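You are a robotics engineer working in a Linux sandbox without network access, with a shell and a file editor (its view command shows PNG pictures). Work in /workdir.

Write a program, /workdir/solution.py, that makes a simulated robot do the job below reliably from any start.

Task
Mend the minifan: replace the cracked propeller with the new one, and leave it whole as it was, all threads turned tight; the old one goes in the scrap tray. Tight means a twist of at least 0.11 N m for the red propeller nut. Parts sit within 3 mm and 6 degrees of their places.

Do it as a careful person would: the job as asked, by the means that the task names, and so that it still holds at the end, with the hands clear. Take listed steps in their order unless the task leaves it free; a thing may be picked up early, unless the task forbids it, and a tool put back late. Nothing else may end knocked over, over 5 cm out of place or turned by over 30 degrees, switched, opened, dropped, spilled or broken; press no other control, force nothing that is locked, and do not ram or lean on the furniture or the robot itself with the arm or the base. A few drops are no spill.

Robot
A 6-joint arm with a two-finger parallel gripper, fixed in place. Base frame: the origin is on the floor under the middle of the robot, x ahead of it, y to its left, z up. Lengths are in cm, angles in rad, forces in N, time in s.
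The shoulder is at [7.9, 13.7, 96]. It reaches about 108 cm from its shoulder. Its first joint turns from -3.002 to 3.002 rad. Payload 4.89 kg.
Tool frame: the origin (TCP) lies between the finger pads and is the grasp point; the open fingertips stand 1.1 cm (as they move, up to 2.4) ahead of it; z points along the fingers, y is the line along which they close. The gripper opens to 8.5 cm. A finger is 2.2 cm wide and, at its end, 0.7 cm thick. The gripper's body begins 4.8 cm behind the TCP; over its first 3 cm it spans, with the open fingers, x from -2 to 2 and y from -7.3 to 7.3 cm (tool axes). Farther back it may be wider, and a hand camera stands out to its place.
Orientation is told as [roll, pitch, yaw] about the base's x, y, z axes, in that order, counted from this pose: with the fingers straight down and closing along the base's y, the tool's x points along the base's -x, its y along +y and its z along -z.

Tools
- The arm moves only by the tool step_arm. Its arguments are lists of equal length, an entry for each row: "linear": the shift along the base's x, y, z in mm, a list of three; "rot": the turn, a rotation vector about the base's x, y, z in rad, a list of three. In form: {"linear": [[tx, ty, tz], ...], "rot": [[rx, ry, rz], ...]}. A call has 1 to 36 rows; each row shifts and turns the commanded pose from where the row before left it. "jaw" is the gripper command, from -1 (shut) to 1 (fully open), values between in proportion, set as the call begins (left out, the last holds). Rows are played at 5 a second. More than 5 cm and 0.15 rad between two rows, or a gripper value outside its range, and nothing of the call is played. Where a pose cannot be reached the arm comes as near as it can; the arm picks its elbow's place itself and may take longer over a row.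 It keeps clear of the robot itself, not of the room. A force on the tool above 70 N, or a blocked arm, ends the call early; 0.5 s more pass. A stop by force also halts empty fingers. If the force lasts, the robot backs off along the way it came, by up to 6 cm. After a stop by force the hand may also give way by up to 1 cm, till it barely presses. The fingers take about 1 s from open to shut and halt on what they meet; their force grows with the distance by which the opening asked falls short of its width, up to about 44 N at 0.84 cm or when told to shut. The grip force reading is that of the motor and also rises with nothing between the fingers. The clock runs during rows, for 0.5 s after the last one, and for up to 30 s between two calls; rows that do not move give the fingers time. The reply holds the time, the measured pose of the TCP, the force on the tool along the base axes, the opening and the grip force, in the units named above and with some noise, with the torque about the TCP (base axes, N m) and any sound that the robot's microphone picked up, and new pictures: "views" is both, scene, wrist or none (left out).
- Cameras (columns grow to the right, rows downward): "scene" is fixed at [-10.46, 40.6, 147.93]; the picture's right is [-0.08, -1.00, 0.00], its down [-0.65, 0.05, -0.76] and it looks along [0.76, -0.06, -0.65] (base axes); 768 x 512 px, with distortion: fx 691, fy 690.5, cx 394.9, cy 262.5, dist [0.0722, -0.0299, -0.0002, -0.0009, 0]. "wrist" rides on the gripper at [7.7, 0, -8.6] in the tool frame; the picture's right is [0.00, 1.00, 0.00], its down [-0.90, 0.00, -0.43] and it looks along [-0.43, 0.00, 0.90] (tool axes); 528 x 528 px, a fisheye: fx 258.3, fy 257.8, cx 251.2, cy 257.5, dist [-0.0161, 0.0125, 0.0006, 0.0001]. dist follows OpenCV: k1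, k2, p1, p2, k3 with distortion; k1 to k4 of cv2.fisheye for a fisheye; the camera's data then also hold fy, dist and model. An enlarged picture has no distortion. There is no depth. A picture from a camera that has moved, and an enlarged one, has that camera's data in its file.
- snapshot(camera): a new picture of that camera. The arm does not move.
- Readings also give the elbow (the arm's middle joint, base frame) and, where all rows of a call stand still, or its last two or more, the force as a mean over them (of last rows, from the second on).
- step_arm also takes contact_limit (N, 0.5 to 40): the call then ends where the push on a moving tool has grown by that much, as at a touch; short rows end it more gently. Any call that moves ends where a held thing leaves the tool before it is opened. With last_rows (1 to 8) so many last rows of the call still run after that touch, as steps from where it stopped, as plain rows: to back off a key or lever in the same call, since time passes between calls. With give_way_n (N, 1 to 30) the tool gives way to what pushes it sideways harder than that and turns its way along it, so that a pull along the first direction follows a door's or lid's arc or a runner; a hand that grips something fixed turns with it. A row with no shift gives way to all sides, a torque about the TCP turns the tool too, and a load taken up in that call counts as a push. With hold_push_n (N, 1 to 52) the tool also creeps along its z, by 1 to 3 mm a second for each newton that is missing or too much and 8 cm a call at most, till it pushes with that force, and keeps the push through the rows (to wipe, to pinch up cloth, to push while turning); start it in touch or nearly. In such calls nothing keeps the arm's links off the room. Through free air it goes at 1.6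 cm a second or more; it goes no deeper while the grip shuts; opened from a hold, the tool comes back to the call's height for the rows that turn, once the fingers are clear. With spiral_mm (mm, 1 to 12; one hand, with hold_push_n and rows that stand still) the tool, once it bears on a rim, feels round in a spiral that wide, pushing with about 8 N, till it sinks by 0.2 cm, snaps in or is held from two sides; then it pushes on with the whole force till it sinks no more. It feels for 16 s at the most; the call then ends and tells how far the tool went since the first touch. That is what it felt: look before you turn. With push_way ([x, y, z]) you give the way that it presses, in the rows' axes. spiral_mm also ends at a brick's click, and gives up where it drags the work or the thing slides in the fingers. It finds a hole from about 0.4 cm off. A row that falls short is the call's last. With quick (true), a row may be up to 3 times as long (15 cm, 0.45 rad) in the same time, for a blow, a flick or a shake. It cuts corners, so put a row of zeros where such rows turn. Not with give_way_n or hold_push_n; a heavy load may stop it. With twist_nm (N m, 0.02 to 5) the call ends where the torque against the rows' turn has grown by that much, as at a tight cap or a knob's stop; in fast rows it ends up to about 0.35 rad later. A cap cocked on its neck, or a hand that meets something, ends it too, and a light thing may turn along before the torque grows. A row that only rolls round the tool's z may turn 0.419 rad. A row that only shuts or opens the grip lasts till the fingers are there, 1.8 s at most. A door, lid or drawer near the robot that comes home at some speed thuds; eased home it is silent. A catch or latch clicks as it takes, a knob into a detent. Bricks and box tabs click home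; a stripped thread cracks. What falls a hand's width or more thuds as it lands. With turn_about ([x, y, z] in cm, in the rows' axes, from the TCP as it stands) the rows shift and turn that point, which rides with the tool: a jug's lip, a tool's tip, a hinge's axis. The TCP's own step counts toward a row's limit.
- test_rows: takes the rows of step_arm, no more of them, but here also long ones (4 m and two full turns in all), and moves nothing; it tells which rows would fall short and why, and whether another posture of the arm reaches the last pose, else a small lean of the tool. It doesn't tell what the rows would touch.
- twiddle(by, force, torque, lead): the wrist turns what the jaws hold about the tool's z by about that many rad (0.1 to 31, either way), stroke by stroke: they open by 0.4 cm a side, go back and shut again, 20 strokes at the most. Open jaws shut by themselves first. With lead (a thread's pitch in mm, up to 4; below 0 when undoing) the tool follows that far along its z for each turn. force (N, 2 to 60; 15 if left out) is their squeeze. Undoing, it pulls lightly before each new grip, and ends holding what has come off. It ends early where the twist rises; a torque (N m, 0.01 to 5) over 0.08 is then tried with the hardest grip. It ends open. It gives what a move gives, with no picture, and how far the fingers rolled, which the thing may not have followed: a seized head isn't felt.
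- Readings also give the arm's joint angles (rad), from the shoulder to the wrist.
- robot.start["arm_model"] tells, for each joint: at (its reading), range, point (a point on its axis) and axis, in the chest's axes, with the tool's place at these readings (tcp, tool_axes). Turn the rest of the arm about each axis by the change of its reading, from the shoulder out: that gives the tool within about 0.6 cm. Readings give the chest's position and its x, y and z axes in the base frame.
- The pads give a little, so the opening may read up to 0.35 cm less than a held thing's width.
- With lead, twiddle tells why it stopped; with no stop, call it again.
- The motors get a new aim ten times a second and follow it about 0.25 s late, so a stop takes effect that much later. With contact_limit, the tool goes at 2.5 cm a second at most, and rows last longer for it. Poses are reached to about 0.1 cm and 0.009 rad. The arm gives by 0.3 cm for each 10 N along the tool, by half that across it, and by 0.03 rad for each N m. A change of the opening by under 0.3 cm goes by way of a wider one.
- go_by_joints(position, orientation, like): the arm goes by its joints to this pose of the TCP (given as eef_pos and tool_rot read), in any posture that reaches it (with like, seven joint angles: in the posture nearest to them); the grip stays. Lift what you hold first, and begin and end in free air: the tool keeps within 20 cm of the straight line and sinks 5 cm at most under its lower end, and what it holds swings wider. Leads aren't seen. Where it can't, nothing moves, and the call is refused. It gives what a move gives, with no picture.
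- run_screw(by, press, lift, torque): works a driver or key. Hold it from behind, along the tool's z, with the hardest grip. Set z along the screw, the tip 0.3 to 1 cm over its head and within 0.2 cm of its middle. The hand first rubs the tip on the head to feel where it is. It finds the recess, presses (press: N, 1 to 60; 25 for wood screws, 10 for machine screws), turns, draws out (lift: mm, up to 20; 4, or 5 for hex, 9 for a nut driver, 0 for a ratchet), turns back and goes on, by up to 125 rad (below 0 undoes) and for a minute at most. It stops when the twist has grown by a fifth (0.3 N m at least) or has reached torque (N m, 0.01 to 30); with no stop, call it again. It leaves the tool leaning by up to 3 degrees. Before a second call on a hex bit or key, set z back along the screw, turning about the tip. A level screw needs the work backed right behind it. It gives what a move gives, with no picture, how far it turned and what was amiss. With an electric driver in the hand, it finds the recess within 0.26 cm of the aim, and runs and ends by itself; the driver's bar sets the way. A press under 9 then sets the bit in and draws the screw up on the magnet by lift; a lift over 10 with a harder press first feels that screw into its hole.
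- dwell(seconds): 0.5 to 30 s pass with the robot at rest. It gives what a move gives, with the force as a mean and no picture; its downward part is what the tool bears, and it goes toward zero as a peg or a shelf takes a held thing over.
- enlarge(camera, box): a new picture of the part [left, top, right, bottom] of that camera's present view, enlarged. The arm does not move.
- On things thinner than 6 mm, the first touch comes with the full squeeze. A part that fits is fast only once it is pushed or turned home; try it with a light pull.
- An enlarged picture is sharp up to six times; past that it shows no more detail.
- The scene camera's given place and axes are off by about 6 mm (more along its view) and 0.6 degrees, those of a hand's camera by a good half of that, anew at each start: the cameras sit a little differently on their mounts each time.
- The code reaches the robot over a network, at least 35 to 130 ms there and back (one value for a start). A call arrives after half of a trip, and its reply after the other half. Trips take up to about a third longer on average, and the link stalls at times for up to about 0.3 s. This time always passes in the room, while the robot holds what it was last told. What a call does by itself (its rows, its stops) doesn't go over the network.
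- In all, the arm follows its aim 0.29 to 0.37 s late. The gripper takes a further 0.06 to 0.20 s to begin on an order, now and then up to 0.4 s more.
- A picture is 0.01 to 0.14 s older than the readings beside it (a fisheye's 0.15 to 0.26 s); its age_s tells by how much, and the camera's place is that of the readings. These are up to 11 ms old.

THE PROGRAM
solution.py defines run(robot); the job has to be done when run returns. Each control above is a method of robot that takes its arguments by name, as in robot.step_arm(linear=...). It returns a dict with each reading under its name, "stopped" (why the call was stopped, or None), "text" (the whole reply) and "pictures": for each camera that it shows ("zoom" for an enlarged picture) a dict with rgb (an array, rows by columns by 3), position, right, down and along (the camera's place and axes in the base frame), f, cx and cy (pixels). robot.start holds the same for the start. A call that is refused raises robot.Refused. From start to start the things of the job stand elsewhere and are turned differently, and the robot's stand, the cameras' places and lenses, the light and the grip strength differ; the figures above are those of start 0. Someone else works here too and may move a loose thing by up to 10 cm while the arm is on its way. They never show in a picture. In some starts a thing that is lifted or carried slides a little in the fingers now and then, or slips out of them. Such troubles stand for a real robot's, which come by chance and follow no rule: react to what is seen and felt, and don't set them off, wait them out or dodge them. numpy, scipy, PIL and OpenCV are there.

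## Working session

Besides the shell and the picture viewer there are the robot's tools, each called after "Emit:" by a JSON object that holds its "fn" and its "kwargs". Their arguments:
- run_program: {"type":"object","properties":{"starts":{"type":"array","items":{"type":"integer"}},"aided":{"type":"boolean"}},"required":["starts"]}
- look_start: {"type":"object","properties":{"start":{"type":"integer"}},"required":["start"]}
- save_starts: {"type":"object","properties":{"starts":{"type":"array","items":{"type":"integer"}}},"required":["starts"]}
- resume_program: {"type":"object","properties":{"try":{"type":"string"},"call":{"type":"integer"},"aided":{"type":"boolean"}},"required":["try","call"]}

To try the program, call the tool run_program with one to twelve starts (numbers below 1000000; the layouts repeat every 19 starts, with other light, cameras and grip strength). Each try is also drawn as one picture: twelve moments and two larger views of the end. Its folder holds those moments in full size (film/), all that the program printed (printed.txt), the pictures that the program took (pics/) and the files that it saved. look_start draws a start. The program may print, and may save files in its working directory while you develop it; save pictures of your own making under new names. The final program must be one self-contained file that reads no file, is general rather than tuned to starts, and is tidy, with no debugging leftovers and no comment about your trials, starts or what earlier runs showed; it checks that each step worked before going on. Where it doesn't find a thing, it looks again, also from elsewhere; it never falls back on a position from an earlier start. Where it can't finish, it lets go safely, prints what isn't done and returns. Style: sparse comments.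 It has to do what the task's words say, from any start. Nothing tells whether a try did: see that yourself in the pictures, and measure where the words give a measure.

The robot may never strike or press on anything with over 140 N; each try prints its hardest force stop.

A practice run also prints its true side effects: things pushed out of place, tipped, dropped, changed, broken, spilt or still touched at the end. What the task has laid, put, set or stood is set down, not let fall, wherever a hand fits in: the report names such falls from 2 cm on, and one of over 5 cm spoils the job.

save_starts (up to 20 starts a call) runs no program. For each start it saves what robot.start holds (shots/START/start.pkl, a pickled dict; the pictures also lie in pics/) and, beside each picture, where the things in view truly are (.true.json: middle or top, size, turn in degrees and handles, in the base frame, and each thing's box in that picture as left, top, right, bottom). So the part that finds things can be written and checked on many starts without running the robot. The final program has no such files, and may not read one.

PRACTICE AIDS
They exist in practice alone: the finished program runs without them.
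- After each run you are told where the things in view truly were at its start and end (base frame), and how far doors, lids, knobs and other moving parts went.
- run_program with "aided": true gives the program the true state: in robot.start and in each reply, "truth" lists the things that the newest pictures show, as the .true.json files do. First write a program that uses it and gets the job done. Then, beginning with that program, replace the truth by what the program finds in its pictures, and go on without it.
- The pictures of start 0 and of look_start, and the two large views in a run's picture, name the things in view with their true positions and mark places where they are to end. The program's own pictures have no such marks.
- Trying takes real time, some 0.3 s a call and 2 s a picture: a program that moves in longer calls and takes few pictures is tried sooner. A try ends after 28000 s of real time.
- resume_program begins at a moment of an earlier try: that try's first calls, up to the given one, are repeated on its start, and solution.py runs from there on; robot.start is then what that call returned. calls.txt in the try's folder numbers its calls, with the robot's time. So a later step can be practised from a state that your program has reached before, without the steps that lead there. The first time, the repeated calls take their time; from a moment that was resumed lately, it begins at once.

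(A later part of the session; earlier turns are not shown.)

```bash
cd /workdir/dev2; ls; wc -l p*.py; cat build.sh; cat p1_vision.py
```

```text
blade.npy
build.sh
core.py
ld.py
mount1.npy
mount2.npy
old.py
p1_vision.py
p2_arm.py
p3_job.py
p4_dev.py
pv.py
t1.py
t10.py
t11.py
t12.py
t13.py
t14.py
t15.py
t2.py
t3.py
t4.py
t5.py
t6.py
t7.py
t8.py
t9.py
u1.py
u10.py
u11.py
u12.py
u13.py
u14.py
u2.py
u3.py
u4.py
u5.py
u6.py
u7.py
u8.py
u9.py
v0.py
x1.py
x2.py
x3.py
x4.py
x_drop.py
  455 p1_vision.py
  123 p2_arm.py
  641 p3_job.py
   99 p4_dev.py
    8 pv.py
 1326 total
# build.sh [final | statefile experiment.py]
cd /workdir/dev2
cat p1_vision.py p2_arm.py p3_job.py > core.py
if [ "$1" = final ]; then cp core.py ../solution.py; else cat core.py p4_dev.py > ../solution.py; fi
if [ -n "$2" ]; then (echo "_STATE = $(cat $1)"; cat $2) >> ../solution.py; fi
python -c "import ast;ast.parse(open('../solution.py').read())"; wc -l core.py
"""Replaces the cracked propeller of a minifan. Lengths are in cm, angles in rad."""
from dataclasses import dataclass

import cv2
import numpy as np
from scipy import ndimage
from scipy.spatial.transform import Rotation

UP = np.array([0.0, 0.0, 1.0])


class Mishap(Exception):
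    """A step went wrong and has to be begun again."""


# ---------------------------------------------------------------- geometry

def unit(vectors):
    return vectors / (np.linalg.norm(vectors, axis=-1, keepdims=True) + 1e-12)


def flat(vectors):
    return vectors * [1, 1, 0]


def span(a, b):
    return np.linalg.norm(flat(a - b), axis=-1)


def heading(angle):
    return np.stack([np.cos(angle), np.sin(angle), np.zeros_like(angle)], -1)


def wrap(angle, period=2 * np.pi):
    return (angle + period / 2) % period - period / 2


def turned(vector):
    return Rotation.from_rotvec(vector).as_matrix()


class Pose:
    def __init__(self, place, turn=np.eye(3)):
        self.place, self.turn = np.array(place, float), turn

    @staticmethod
    def of(place, yaw=0.0, lean=np.zeros(3)):
        return Pose(place, turned(lean) @ turned(UP * yaw))

    def __call__(self, points):
        return points @ self.turn.T + self.place

    def __matmul__(self, other):
        return Pose(self(other.place), self.turn @ other.turn)

    def local(self, points):
        return (points - self.place) @ self.turn

    def inverse(self):
        return Pose(-self.place @ self.turn, self.turn.T)

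    def shifted(self, vector):
        return Pose(self.place + vector, self.turn)

    @property
    def axis(self):
        return self.turn[:, 2]

    @property
    def lean(self):
        """The rotation vector that tips the vertical onto the axis."""
        about = np.cross(UP, self.axis)
        return unit(about) * np.arctan2(np.linalg.norm(about), self.axis[2])

    @property
    def tilt(self):
        return np.arccos(np.clip(self.axis[2], -1, 1))

    @property
    def yaw(self):
        x, y, _ = turned(-self.lean) @ self.turn[:, 0]
        return np.arctan2(y, x)


def tipped(angle):
    return Pose(np.zeros(3), turned([0, angle, 0]))


# ---------------------------------------------------------------- the things
# A shape's origin is the middle of its top. An edge point holds its place,
# its tangent and the normals of the two faces that meet there.

def circle(radius, count=48):
    return radius * heading(np.linspace(0, 2 * np.pi, count, endpoint=False))


def lathe(profile, corners, count=72):
    """The edges at some corners of a round part's (radius, height) profile."""
    out, profile = circle(1, count), np.array(profile, float)
    normals = [dr * UP - dz * out for dr, dz in unit(np.diff(profile, axis=0))]
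    return np.concatenate([
        np.stack([profile[i, 0] * out + profile[i, 1] * UP, np.cross(UP, out), normals[i - 1], normals[i]], 1)
        for i in corners])


def flanks(profile, step=0.13, count=19):
    """The edges down the sides of a round part, which is taken to be faceted."""
    out, edges = circle(1, count), []
    for (r, z), (dr, dz) in zip(profile, np.diff(profile, axis=0)):
        faces = [unit(dr * UP - dz * out @ turned(UP * side * np.pi / count)) for side in (-1, 1)]
        edges += [np.stack([(r + share * dr) * out + (z + share * dz) * UP, unit(dr * out + dz * UP), *faces], 1)
                  for share in np.arange(0.5, np.hypot(dr, dz) / step) * step / np.hypot(dr, dz)]
    return np.concatenate(edges)


def sheet(border, shares):
    """The edges of a thin sheet with a clockwise border."""
    steps = np.diff(border, axis=0)
    along = unit(steps)
    out = unit(np.cross(UP, along))
    top = np.cross(along, out)
    return np.stack([np.stack([border[:-1] + share * steps, along, out / 1e3 + top, out / 1e3 - top], 1)
                     for share in shares], 1).reshape(-1, 4, 3)


@dataclass(eq=False)
class Shape:
    name: str
    edges: list             # pairs of a colour and edge points
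    plan: list              # polygons of the view from above
    depth: float            # of that view under the top
    height: float
    radius: float
    period: float = 0.0     # the turn after which it looks the same; 0 for round things
    width: float = 0.0      # between the fingers
    bites: tuple = (0, 0)   # how far the fingers can reach over its top and over its bottom
    rests: tuple = (0,)     # the tilts at which it can lie, best first

    @property
    def colour(self):
        return self.edges[0][0]

    @property
    def points(self):
        ends = [circle(self.width / 2, 12) - UP * depth for depth in (0, self.height)]
        return np.concatenate([*(edges[::2, 0] for _, edges in self.edges), *ends])

    def yaws(self, step):
        return np.arange(0, self.period or step, step)

    def flipped(self, pose):
        return pose @ Pose(-UP * self.height) @ tipped(np.pi)

    def rolled(self, pose, yaw, lean):
        """Another attitude with the same middle."""
        return Pose.of(pose(-UP * self.depth), yaw, lean) @ Pose(UP * self.depth)

    def drawn(self, cell, yaw=0.0):
        half = int((np.abs(np.concatenate(self.plan)).max() * 1.42 + 2) / cell)
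        mask = np.zeros((2 * half + 1,) * 2, np.uint8)
        for polygon in self.plan:
            corners = (polygon @ turned(UP * yaw).T)[:, :2] / cell + half
            cv2.fillPoly(mask, [np.int32(corners * 16)], 1, shift=4)
        return mask


BLADE = np.array([
    (-0.48, 1.86, -0.8), (-1.16, 2.65, -0.8), (-2.04, 3.25, -0.83), (-3.13, 3.84, -0.83), (-3.62, 4.3, -0.83),
    (-3.6, 4.62, -0.84), (-3.41, 5.19, -0.92), (-2.87, 5.83, -1.06), (-1.98, 6.33, -1.21), (-0.97, 6.57, -1.36),
    (0.0, 6.65, -1.51), (1.06, 6.56, -1.65), (2.0, 6.26, -1.78), (2.78, 5.75, -1.9), (3.21, 5.12, -2.01),
    (3.52, 4.05, -2.07), (3.37, 3.38, -2.1), (2.96, 2.81, -2.1), (2.25, 2.21, -2.1), (1.4, 1.55, -2.1)])
BLADES = [BLADE @ turned(UP * k * 2 * np.pi / 3).T for k in range(3)]
BLADE_EDGES = np.concatenate([sheet(blade, (0.25, 0.75)) for blade in BLADES])
TRAY_RIM = np.array([(-8.25, 9.5, 0), (8.25, 9.5, 0), (8.25, -9.5, 0), (-8.25, -9.5, 0), (-8.25, 9.5, 0)])
KNOB_PROFILE = [(0, 0), (2.1, 0), (2.2, -0.1), (2.2, -1.2), (0, -1.2)]
RIM_PROFILE = [(8.2, -3.3), (8.57, -3.38), (8.43, -4.25), (8.2, -4.25)]
NUT_PROFILE = [(0, 0), (0.67, 0), (1.17, -0.28), (1.3, -0.72), (1.25, -1.9), (0, -1.9)]
NUT_EDGES = np.vstack([lathe(NUT_PROFILE, (1, 2, 3, 4)), flanks(NUT_PROFILE[1:-1])])
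RING_PROFILE = [(7.77, -2.66), (7.85, -0.55), (8.2, -0.55), (8.47, -1.1), (8.2, -2.66), (7.77, -2.66), (7.85, -0.55)]


def propeller(name, colour, rests):
    return Shape(name, [(colour, BLADE_EDGES)], [*BLADES, circle(1.7)], depth=1.4, height=2.4, radius=6.7,
                 period=2 * np.pi / 3, width=3.4, bites=(0.8, 0.45), rests=rests)


KNOB = Shape('guard knob', [('blue', lathe(KNOB_PROFILE, (1, 2)))], [circle(2.2)], depth=0.3, height=1.2, radius=2.2)
GUARD = Shape('guard', [('blue', lathe(KNOB_PROFILE, (1, 2, 3))), ('pale', lathe(RIM_PROFILE, (1, 2)))], KNOB.plan,
              depth=0.3, height=4.4, radius=8.5, width=4.4, bites=(1.2, 0))
NUT = Shape('nut', [('red', NUT_EDGES)], [circle(1.3)], depth=0.9, height=1.9, radius=1.3,
            width=2.6, bites=(1.5, 1.5), rests=(0, np.pi / 2, -np.pi / 2, np.pi))
OLD = propeller('cracked propeller', 'slate', (0, np.pi))
NEW = propeller('new propeller', 'blue', (0,))
TRAY = Shape('scrap tray', [('pale', sheet(TRAY_RIM, np.linspace(0.1, 0.9, 24)))], [TRAY_RIM],
             depth=0.3, height=2.2, radius=12.6, period=np.pi)
FAN = Shape('fan', [('pale', lathe(RING_PROFILE, (2, 3, 5), 120))],
            [np.concatenate([circle(8.3), circle(8.3)[:1], circle(7.3)[:1], circle(7.3)[::-1]])],
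            depth=1.3, height=11.1, radius=8.5)


# ---------------------------------------------------------------- pictures

def ramp(values, low, high):
    return np.clip((values - low) / (high - low), 0, 1)


def finger_reach(width):
    """How far the fingertips stand ahead of the grasp point."""
    return 2.4 - 1.3 * (max(width - 1.2, 0) / 7.3) ** 2.3


@dataclass
class Tuning:
    """What is learnt about a camera: its error on the mount, and the blueness of the wood and the knob."""
    mount: np.ndarray
    wood: float = -0.2
    blue: float = 0.5


class View:
    """A picture with its camera and, for the wrist's, the hand and its load."""

    def __init__(self, picture, tuning, hand=None, width=0.0, load=None):
        self.picture, self.tuning, self.hand, self.width, self.load = picture, tuning, hand, width, load
        self.given = Pose(picture['position'], np.array([picture[k] for k in ('right', 'down', 'along')], float).T)
        r, g, b = cv2.split(cv2.GaussianBlur(picture['rgb'].astype(np.float32), (0, 0), 0.8))
        total = r + g + b + 30
        self.blueness, self.redness, self.straw = (2 * b - r - g) / total, (r - g) / total, (2 * g - r - b) / total
        self.light = np.log(total)

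    @property
    def camera(self):
        return self.given @ Pose(self.tuning.mount[:3], turned(self.tuning.mount[3:]))

    def project(self, points):
        lens = self.picture
        x, y, z = np.moveaxis(self.camera.local(points), -1, 0)
        if lens.get('model') == 'fisheye':
            radius = np.hypot(x, y) + 1e-9
            angle = np.arctan2(radius, z)
            scale = np.where(angle < 1.12, angle * np.polyval([*lens['dist'][::-1], 1], angle ** 2), 9) / radius
        else:
            z = np.maximum(z, 1e-3)
            k1, k2 = lens['dist'][:2] if lens.get('model') == 'radial' else (0, 0)
            square = np.minimum((x * x + y * y) / z ** 2, 1)
            scale = (1 + k1 * square + k2 * square ** 2) / z
        return np.stack([lens['cx'] + lens['f'] * x * scale, lens['cy'] + lens.get('fy', lens['f']) * y * scale], -1)

    def hidden(self, points):
        """Which points lie behind the hand or its load."""
        if self.hand is None:
            return np.zeros(points.shape[:-1], bool)
        eye, ends = self.hand.local(self.camera.place), self.hand.local(points)
        hidden = np.zeros(points.shape[:-1], bool)
        for plane in (-2.0, -1.2, -0.4, 0.4, 1.2):
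            share = (plane - eye[0]) / np.maximum(ends[..., :1] - eye[0], plane - eye[0])
            x, y, z = np.moveaxis(eye + share * (ends - eye), -1, 0)
            aside, over = np.abs(y) - self.width / 2, z + finger_reach(self.width)
            pad = (x > -1.25) & (aside > -0.15) & (over > -0.2)
            link = (x > -2.05) & (z > np.clip(1.6 - 1.5 * aside, 1.6, 4.4))
            hidden |= (pad | link) & (aside < 1.1 + 0.5 * over)
        if self.load:
            shape, pose = self.load
            eye, ends = pose.local(self.camera.place), pose.local(points)
            share = (eye[2] + 0.7 * shape.height) / np.maximum(eye[2] - ends[..., 2:], 1e-3)
            hidden |= span(eye + share * (ends - eye), 0) < shape.radius + 0.8
        return hidden

    def sample(self, image, points):
        """An image's values at a grid of points, NaN where they aren't seen."""
        pixels = np.clip(self.project(points), -9, 9999).astype(np.float32)
        values = cv2.remap(image, pixels, None, cv2.INTER_LINEAR, borderValue=np.nan)
        return np.where(self.hidden(points), np.nan, values)

    def tint(self, colour):
        if colour == 'red':
            return self.redness * 2.5
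        return (self.blueness - self.tuning.wood) / (self.tuning.blue - self.tuning.wood)


# Per colour: the least step of tint at an edge, where the tint sets in, and where it gives out.
COLOURS = {'blue': (0.2, (0.55, 0.8), (8, 9)), 'red': (0.2, (0.4, 0.7), (8, 9)),
           'slate': (0.07, (0.24, 0.36), (0.62, 0.8)), 'pale': (0.04, (0.03, 0.14), (0.4, 0.6))}

# How far a fit may move a pose along and about three axes.
LYING = [1, 1, 1e-3, 1e-3, 1e-3, 0.2]
STANDING = [3, 3, 3, 1e-3, 1e-3, 0.2]
LOOSE = [2, 2, 2, 0.4, 0.4, 0.4]
SLID = [0.3, 0.02, 0.3, 1e-3, 1e-3, 0.02]
SWUNG = [0.3, 0.1, 0.3, 0.1, 0.2, 0.02]


def likeness(tint, colour):
    _, onset, end = COLOURS[colour]
    return ramp(tint, *onset) - ramp(tint, *end)


def outline(view, edges, pose):
    """The edge points at which one face looks toward the camera and the other away."""
    sight = edges[:, :1] - pose.local(view.camera.place)
    return edges[np.prod(np.sum(edges[:, 2:] * sight, 2), 1) < 0]


def measure(view, colour, edges, pose, reach):
    """Seeks an outline in a view: its points, normals, offsets, whether found, and a pixel's size."""
    edges = outline(view, edges, pose)
    points = pose(edges[:, 0])
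    tangents, first, second = np.moveaxis(edges[:, 1:] @ pose.turn.T, 1, 0)
    sight = points - view.camera.place
    pixel = np.median(np.linalg.norm(sight, axis=1)) / view.picture['f']
    normals = unit(np.cross(tangents, sight))
    normals *= np.sign(np.sum(normals * (first + second), 1))[:, None]
    step = max(0.6 * pixel, reach / 25)
    count = int(reach / step) + 2
    offsets = step * np.arange(-count - 3, count + 4)
    tint = view.sample(view.tint(colour), points[:, None] + normals[:, None] * offsets[:, None])
    seen = np.isfinite(tint[:, count:count + 7]).all(1)
    tint, offsets = tint[seen], offsets[3:-3]
    drop = np.nan_to_num(tint[:, :-6] - tint[:, 6:])
    fitting = np.nan_to_num(likeness(tint[:, :-6], colour)) > (0 if colour != 'pale' else -1)
    peak = np.clip(np.argmax(np.minimum(drop, 6 * COLOURS[colour][0]) * fitting
                             * np.exp(-0.5 * (offsets / (count * step)) ** 2), 1), 1, len(offsets) - 2)
    rows = np.arange(len(peak))
    near = np.clip(peak[:, None] + np.arange(-4, 5), 0, len(offsets) - 1)
    weights = np.maximum(drop[rows[:, None], near] - 0.6 * drop[rows[:, None], near].max(1, keepdims=True), 1e-9)
    found = (drop[rows, peak] > COLOURS[colour][0]) & fitting[rows, peak]
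    return points[seen], normals[seen], np.sum(weights * offsets[near], 1) / weights.sum(1), found, pixel


def robust_step(slopes, offsets, weights, scale, spread, drift):
    """A least-squares step that discounts stray edges; spread and drift describe the prior."""
    prior = 1 / np.asarray(spread) ** 2
    step = np.zeros(len(prior))
    for width in (3, 1, 0.5, 0.35, 0.35, 0.35):
        trust = weights / (1 + ((offsets - slopes @ step) / (scale * width)) ** 2) ** 2
        step = np.linalg.solve(slopes.T @ (slopes * trust[:, None]) + np.diag(prior),
                               slopes.T @ (trust * offsets) - prior * drift)
    return step


def fit(views, shape, pose, spread, reach, frame=np.eye(3), rough=False):
    """Fits a shape's pose to views, spread being the leeway along and about the frame's axes.

    Gives the pose and the share of its outline that the views bear out.
    """
    drift = np.zeros(6)
    for reach in np.geomspace(reach, 0.15, 5)[[0, 0, 1, 2, 3] if rough else [0, 0, 1, 2, 3, 4, 4]]:
        slopes, offsets, weights, matches = [], [], [], []
        for colour, edges in shape.edges:
            edges, match = edges[::3 if rough else 1], []
            for view in views:
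                points, normals, offset, found, pixel = measure(view, colour, edges, pose, reach)
                slopes.append(np.hstack([normals @ frame, np.cross(points - pose.place, normals) @ frame]))
                offsets.append(offset)
                weights.append(found / (0.04 + 2 * pixel) ** 2)
                match.extend(found & (np.abs(offset) < 0.07 + pixel))
            matches.append(np.sum(match) / max(len(match), 0.35 * len(outline(view, edges, pose))))
        step = robust_step(np.vstack(slopes), np.hstack(offsets), np.hstack(weights), reach, spread, drift)
        drift += step
        pose = Pose(pose.place + frame @ step[:3], turned(frame @ step[3:]) @ pose.turn)
    return pose, np.mean(matches)


def ranked(fits):
    return sorted(fits, key=lambda pair: -pair[1])


def fit_any_way_up(views, shape, guess):
    """Fits a thing from all attitudes, unless it plainly lies as guessed."""
    first = fit(views, shape, guess, LOOSE, 2.0)
    if first[1] > 0.85:
        return first
    starts = [shape.rolled(guess, yaw, lean) for tilt in np.linspace(0, np.pi, 8)
              for lean in circle(tilt, 1 + int(13 * np.sin(tilt))) for yaw in shape.yaws(0.35)]
    rough = ranked(fit(views, shape, start, LOOSE, 2.0, rough=True) for start in starts)
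    best = ranked(fit(views, shape, pose, LOOSE, 1.0) for pose, _ in rough[:12])[0]
    return best if best[1] > first[1] + 0.05 else first


def shows_hole(view, pose):
    """Whether there is a dark spot near the middle of a pose's top face."""
    spots = ground(np.zeros(3), 0.35, 0.07, 0).reshape(-1, 1, 3)
    inner, outer = (view.sample(view.light, pose(spots + circle(radius, 16))) for radius in (0.12, 0.5))
    return np.nan_to_num(np.percentile(outer, 15, axis=1) - inner.mean(1)).max() > 0.15


def ground(centre, half, cell, height):
    ticks = np.arange(-half, half + cell / 2, cell)
    x, y = np.meshgrid(centre[0] + ticks, centre[1] + ticks)
    return np.stack([x, y, np.full_like(x, height)], -1)


def candidates(views, shape, centre, half, tops, count=3):
    """Upright poses at which a shape's plan best matches the views, trying its top at several heights."""
    cell = max(0.25 if shape.radius < 9 else 0.5, half / 160)
    yaws, kernels = shape.yaws(0.15), []
    for yaw in yaws:
        inside = shape.drawn(cell, yaw)
        gap = ndimage.distance_transform_edt(inside == 0) * cell
        around = (gap > 0.3) & (gap < 1.6)
        kernels.append(np.float32(inside / inside.sum() - around / around.sum()))
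    peaks = []
    for top in tops:
        grid = ground(centre, half, cell, top - shape.depth)
        maps = np.array([likeness(view.sample(view.tint(shape.colour), grid), shape.colour) for view in views])
        plan = np.float32((np.nansum(maps, 0) + 0.03) / (np.isfinite(maps).sum(0) + 0.1))
        scores = np.array([cv2.filter2D(plan, -1, kernel) for kernel in kernels])
        best = scores.max(0)
        for i, j in np.argwhere((best > 0.25) & (best == ndimage.maximum_filter(best, int(4 / cell)))):
            peaks.append((best[i, j], Pose.of(grid[i, j] + UP * shape.depth, yaws[scores[:, i, j].argmax()])))
    chosen = []
    for _, pose in sorted(peaks, key=lambda peak: -peak[0]):
        if len(chosen) < count and all(np.linalg.norm(pose.place - other.place) > 3.5 for other in chosen):
            chosen.append(pose)
    return chosen


def calibrate(views, knob):
    """Finds the knob's place together with the error of the views' common camera mount."""
    tuning, (colour, edges) = views[0].tuning, KNOB.edges[0]
    spread = [9, 9, 9, 0.4, 0.4, 0.4, 0.008, 0.008, 0.008]
    for reach in (1.2, 0.9, 0.5, 0.3, 0.2, 0.15, 0.15):
        slopes, offsets, found = [], [], []
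        for view in views:
            points, normals, offset, match, _ = measure(view, colour, edges, Pose(knob), reach)
            camera = view.camera
            slopes.append(np.hstack([normals, -normals @ camera.turn,
                                     np.cross(normals, points - camera.place) @ camera.turn]))
            offsets.append(offset)
            found.append(match)
        offsets, found = np.hstack(offsets), np.hstack(found)
        step = robust_step(np.vstack(slopes), offsets, found / 0.04 ** 2, reach, spread, np.r_[0, 0, 0, tuning.mount])
        knob, tuning.mount = knob + step[:3], tuning.mount + step[3:]
    return knob, np.sum(found & (np.abs(offsets) < 0.06)) / max(len(found), 20 * len(views))


def find_board(view, fan):
    """The board under the fan as a pose and half sizes, and the places of whatever else lies on it."""
    grid = ground(fan, 50, 0.5, fan[2] - FAN.height)
    away, straw = span(grid, fan), view.sample(cv2.blur(view.straw, (3, 3)), grid)
    tint, red = view.sample(view.tint('blue'), grid), view.sample(view.redness, grid) > 0.2
    wood = (tint < 0.12) & ~red
    if np.sum(wood & (away < 30)) < 2000:
        raise Mishap('no wood is seen around the fan')
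    low, high = np.percentile(straw[wood & (away < 30)], [25, 75])
    labels, _ = ndimage.label(ndimage.binary_opening(wood & (straw > low + min(0.015, (high - low) / 2)), iterations=2))
    mask = np.isin(labels, 1 + np.flatnonzero(np.bincount(labels[away < 20])[1:] > 60))
    if mask.sum() < 1500:
        raise Mishap('the board under the fan is not seen')
    centre, sizes, degrees = cv2.minAreaRect(np.float32(grid[mask][:, :2]))
    board = Pose.of([*centre, grid[0, 0, 2]], np.radians(degrees + 90 * (sizes[1] > sizes[0])))
    halves = np.sort(sizes)[::-1] / 2
    inside = (np.abs(board.local(grid)[..., :2]) < halves - 1).all(-1)
    clutter = ndimage.binary_opening((tint > 0.33) | red) & inside & (away > 2 * FAN.radius)
    return board, halves, grid[::2, ::2][clutter[::2, ::2]]
```

```bash
cd /workdir/dev2; cat p2_arm.py; cat p4_dev.py
```

```text
# ---------------------------------------------------------------- the arm

GIVE = 0.05             # cm for each N that the hand presses with


def hand_balls(opening):
    """Balls that enclose the hand, as places in its frame and radii."""
    side = [(x, opening / 2 + 0.35, 0.55 - finger_reach(opening), 0.55) for x in (-0.6, 0.6)]
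    side = np.array([*side, (0, opening / 2 + 1.2, 1.6, 1.4), (0, 5.3, 5.2, 2.1)])
    return np.vstack([side, side * [1, -1, 1, 1], (0, 0, 9.5, 4.6), (-7.7, 0, 9.5, 3.4), (0, 0, 16, 5), (0, 0, 23, 6.5)])


class Arm:
    """Moves the hand, whose frame has z up along the fingers and y across them."""

    def __init__(self, robot):
        self.robot, self.reading = robot, robot.start
        self.aim, self.doubt = self.pose, 1.0
        model = robot.start['arm_model']
        points, axes = np.array(model['point']), np.array(model['axis'])
        self.pivot = points[0] + robot.start['chest position']
        self.aside = (points[6] - points[0]) @ axes[1]
        self.length = np.linalg.norm(np.cross(np.diff(points[[1, 3, 4]], axis=0), axes[1]), axis=1).sum()
        self.link = abs((points[6] - points[4]) @ axes[5])
        self.wrist = abs((points[5] - model['tcp']) @ axes[6])

    @property
    def pose(self):
        return Pose(self.reading['eef_pos'], Rotation.from_euler('xyz', self.reading['tool_rot']).as_matrix())

    @property
    def width(self):
        return self.reading['width']

    @property
    def twist(self):
        return self.reading['wrist_torque'][2]

    def bearing(self, places):
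        """The yaw at which the last joint is in the middle of its range."""
        x, y, _ = np.moveaxis(places - self.pivot, -1, 0)
        return np.arctan2(y, x) - np.arcsin(self.aside / np.maximum(np.hypot(x, y), self.aside))

    def slack(self, places, axis=UP):
        """How much farther the arm could stretch."""
        wrists = places + self.wrist * axis
        out = heading(self.bearing(wrists))
        slope = np.arctan2(out @ axis, axis[2])
        return self.length - np.hypot(np.sum((wrists - self.pivot) * out, -1) - self.link * np.cos(slope),
                                      wrists[..., 2] - self.pivot[2] + self.link * np.sin(slope))

    def within_reach(self, pose):
        place = pose.place.copy()
        while self.slack(place, pose.axis) < 0.15 and span(place, self.pivot) > 40:
            place -= 0.1 * unit(flat(place - self.pivot))
        return Pose(place, pose.turn)

    def follow(self, path, **options):
        """Goes through poses, one a row; tells whether it came to the end."""
        for first in range(0, len(path), 36):
            poses = [self.aim, *path[first:first + 36]]
            self.reading = self.robot.step_arm(
                linear=[(10 * (b.place - a.place)).tolist() for a, b in zip(poses, poses[1:])],
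                rot=[Rotation.from_matrix(b.turn @ a.turn.T).as_rotvec().tolist() for a, b in zip(poses, poses[1:])],
                **options)
            self.update_aim(poses[0], poses[-1], 'hold_push_n' in options)
            if self.reading['stopped']:
                return False
        return True

    def update_aim(self, start, end, creeps):
        """Keeps track of the commanded pose, to which the rows are relative; the readings scatter about it."""
        measured, stopped = self.pose, self.reading['stopped'] or ''
        if "row's line" in stopped:
            way = unit(end.place - start.place)
            end, self.doubt = Pose(start.place + way * (way @ (measured.place - start.place)), start.turn), 0.5
        elif stopped or 'out of reach' in self.reading['text']:
            end, self.doubt = measured, 0.5
        elif creeps:
            sunk = end.axis @ (end.place - measured.place + GIVE * np.array(self.reading['wrist_force']))
            end, self.doubt = end.shifted(-sunk * end.axis), 1.0
        elif np.linalg.norm(self.reading['wrist_force']) < 2:
            gain = self.doubt / (self.doubt + 1)
            turn = Rotation.from_matrix(measured.turn @ end.turn.T).as_rotvec()
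            end = Pose(end.place + gain * (measured.place - end.place), turned(gain * turn) @ end.turn)
            self.doubt = gain + 0.01
        self.aim = end

    def move(self, goal, step=4.5, rest=0, **options):
        start, goal = self.aim, self.within_reach(goal)
        ends = np.array([[*pose.place, self.bearing(pose.place) + wrap(pose.yaw - self.bearing(pose.place)), *pose.lean]
                         for pose in (start, goal)])
        change = ends[1] - ends[0]
        count = int(max(np.linalg.norm(change[:3]) / step, (abs(change[3]) + np.linalg.norm(change[4:])) / 0.14)) + 1
        path = [Pose.of(row[:3], row[3], row[4:]) for row in np.linspace(*ends, count + 1)[1:]]
        return self.follow(path + [goal] * rest, **options)

    def shift(self, vector, step=4.5, **options):
        return self.move(self.aim.shifted(vector), step, **options)

    def spin(self, angle, step, pitch=0.0, press=0.0, about=None, **options):
        """Turns about the hand's own axis or that of another pose, along a thread and pressing on it."""
        about = about or self.aim
        grip = about.inverse() @ self.aim
        path = [about @ Pose.of(UP * pitch * turn / (2 * np.pi), turn) @ grip
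                for turn in np.linspace(0, angle, int(abs(angle) / step) + 2)]
        pressed = [pose.shifted(-UP * GIVE * press) for pose in path]
        arrived = self.follow([*pressed, path[-1]] if press else path[1:], **options)
        self.doubt = 1.0 if press else self.doubt
        return arrived

    def roll_to(self, angle):
        """Rolls the hand to that angle from the middle of the last joint's range."""
        self.spin(angle + self.reading['joint angles'][6], 0.4)

    def grip(self, opening):
        self.follow([self.aim], jaw=jaw(opening))


def jaw(opening):
    return float(np.clip(opening / 4.25 - 1, -1, 1))


# ================================================================ DEV HOOKS
import pickle as _pk, sys as _sys, traceback as _tb
_S = dict(n=0, T={}, job=None, calls=0)
_N = {'guard': 'small wire guard', 'guard knob': 'small wire guard', 'nut': 'red propeller nut', 'cracked propeller': 'cracked propeller', 'new propeller': 'new propeller', 'fan': 'desk minifan', 'scrap tray': 'scrap tray'}
def _r(x, n=2): return str(np.round(np.asarray(x, float), n).tolist()).replace(' ', '')
def _who(skip=('follow', 'move', 'go', 'shift', 'lift', 'spin', 'grip', 'look', '<genexpr>', '<listcomp>', 'persist', 'ranked', 'mend', '<module>', 'run', '_run')):
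    f, out = _sys._getframe(2), []
    while f and len(out) < 2:
        if f.f_code.co_name not in skip and not f.f_code.co_name.startswith('_'): out.append(f.f_code.co_name)
        f = f.f_back
    return '<'.join(out)
def _true(shape):
    t = _S['T'].get(_N[shape.name])
    if t is None: return None, None
    y = np.radians(t['yaw'] + 45)
    if shape is TRAY: return Pose.of(np.r_[t.get('top', t.get('centre'))[:2], 75.1], np.radians(t['yaw'])), 0
    c = np.r_[t['centre'][:2], t['foot_top_z'][1]]
    if shape.period: c = c - turned(UP * y) @ [-.07, -.37, 0]
    return Pose.of(c, y), t['tilt']
def _err(shape, p):
    t, tilt = _true(shape)
    return '' if t is None else 'ERR %s truetilt %s' % (_r(p.place - t.place), tilt)
_follow, _look, _fit, _cal, _slide, _run = Arm.follow, Job.look, fit, calibrate, Job.check_slide, run
def _f(self, path, **o):
    ok = _follow(self, path, **o); l = self.reading
    x = [s for s in l['text'].split('\n') if s.startswith(('heard', 'out of')) or ('hold_push_n' in o and ':' in s and s.split(':')[0] not in l)]
    print('%6.1f %s n%d %s %s y%.2f e%s F%s T%.2f w%.2f %s %s' % (l['t'], _who(), len(path), ''.join(k[0] for k in o), _r(l['eef_pos']), self.pose.yaw, _r(self.pose.place - path[-1].place), _r(l['wrist_force'], 1), l['wrist_torque'][2], l['width'], (l['stopped'] or '')[11:(300 if 'spiral_mm' in o else 40)], ' '.join(x)[:200 if 'hold_push_n' in o else 50]))
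    return ok
class _Robot:
    def __init__(s, r): s.r = r
    def __getattr__(s, k):
        f = getattr(s.r, k)
        if k in ('start', 'Refused'): return f
        def g(**kw):
            _S['calls'] += 1
            rep = f(**kw)
            if k in ('snapshot', 'enlarge'): _S['T'] = {t['name']: t for t in rep.get('truth', [])}
            return rep
        return g
def _l(self, *a, **k):
    v = _look(self, *a, **k); _S['n'] += 1
    pic = dict(v.picture); pic['rgb'] = cv2.imencode('.png', pic['rgb'])[1]
    _pk.dump(dict(picture=pic, hand=(v.hand.place, v.hand.turn), width=v.width, truth=_S['T'], load=self.load and (self.load.name, self.in_hand.place, self.in_hand.turn), tuning=(self.tuning.mount, self.tuning.wood, self.tuning.blue)), open('%03d_%s.pkl' % (_S['n'], _who().replace('<', '-')), 'wb'))
    print('  PIC', _S['n'], _who())
    return v
def fit(views, shape, pose, spread, *a, **k):
    p, q = _fit(views, shape, pose, spread, *a, **k)
    if _who().split('<')[0] not in ('knob_guesses', 'uncover_old', 'fit_any_way_up', 'check_slide', 'survey') and (q > 0.4 or 'spot_on' not in _who()):
        print('    fit', _who(), shape.name, _r(p.place), 'moved', _r(p.place - pose.place), 'tilt %.1f q %.2f' % (np.degrees(p.tilt), q), _err(shape, p))
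    return p, q
_any = fit_any_way_up
def fit_any_way_up(views, shape, pose):
    p, q = _any(views, shape, pose)
    print('    ANY', _who(), shape.name, _r(p.place), 'from', _r(pose.place, 1), 'axis', _r(p.axis), 'tilt %.1f q %.2f' % (np.degrees(p.tilt), q), _err(shape, p))
    return p, q
def calibrate(views, knob):
    k, q = _cal(views, knob); t = views[0].tuning
    print('    CAL', _r(k), 'q %.2f' % q, _r(t.mount, 3), _r([t.wood, t.blue]), _err(GUARD, Pose(k)))
    return k, q
def _s(self):
    was = self.in_hand; _slide(self); h = self.arm.pose
    print('    SLIDE', self.load.name, _r(self.in_hand.place), 'tilt %.1f' % np.degrees(self.in_hand.tilt), 'was', _r(was.place), 'true', _true(self.load)[0] and _r(h.local(_true(self.load)[0].place)), _true(self.load)[1])
Arm.follow, Job.look, Job.check_slide = _f, _l, _s
_SH = {x.name: x for x in (GUARD, NUT, OLD, NEW, TRAY, FAN, KNOB)}
def _enc(x):
    if isinstance(x, Pose): return ('@P', x.place.tolist(), x.turn.tolist())
    if isinstance(x, Shape): return ('@S', x.name)
    if isinstance(x, np.ndarray): return ('@A', x.tolist(), x.shape)
    if isinstance(x, np.generic): return x.item()
    if isinstance(x, dict): return ('@D', [(_enc(k), _enc(v)) for k, v in x.items() if k not in ('rgb', 'pictures', 'truth', 'robot', 'arm', 'tuning', 'first_view')])
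    if isinstance(x, (list, tuple, set)): return ('@L' if not isinstance(x, set) else '@E', [_enc(v) for v in x])
    return x
def _dec(x):
    if not isinstance(x, tuple): return x
    return {'@P': lambda: Pose(x[1], np.array(x[2])), '@S': lambda: _SH[x[1]], '@A': lambda: np.array(x[1]).reshape(x[2]), '@D': lambda: {_dec(k): _dec(v) for k, v in x[1]}, '@L': lambda: [_dec(v) for v in x[1]], '@E': lambda: {_dec(v) for v in x[1]}}[x[0]]()
def _save(job, name):
    if _STATE and not _S.get('keep'): return print('STATE', _S['calls'], name)
    open('state_%d_%s.txt' % (_S['calls'], name), 'w').write(repr(_enc([_S['calls'], job.__dict__, job.arm.__dict__, job.tuning.__dict__, job.first_view.picture, job.first_view.hand])))
    print('STATE', _S['calls'], name)
def _restore(robot, text):
    _S['calls'], j, a, t, pic, hand = _dec(text)
    job, arm = Job.__new__(Job), Arm.__new__(Arm); arm.doubt = 0.2
    job.misses = []; job.__dict__.update(j); arm.__dict__.update(a); job.robot = arm.robot = robot; job.arm = arm; job.tuning = Tuning(**t)
    job.first_view = View(dict(pic, rgb=np.zeros((528, 528, 3), np.uint8)), job.tuning, hand)
    return job
def _wrap(name):
    f = getattr(Job, name)
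    def _w(self, *a):
        _save(self, name); return f(self, *a)
    setattr(Job, name, _w)
for _n in ('mend', 'uncover_old', 'scrap_old', 'mount_new', 'start_nut', 'tighten_nut', 'mount_guard', 'withdraw'): _wrap(_n)
_STATE = None
def run(robot):
    try:
        if _STATE: _experiment(_restore(_Robot(robot), _STATE))
        else: _run(_Robot(robot))
    except Exception: print(_tb.format_exc()); raise
```

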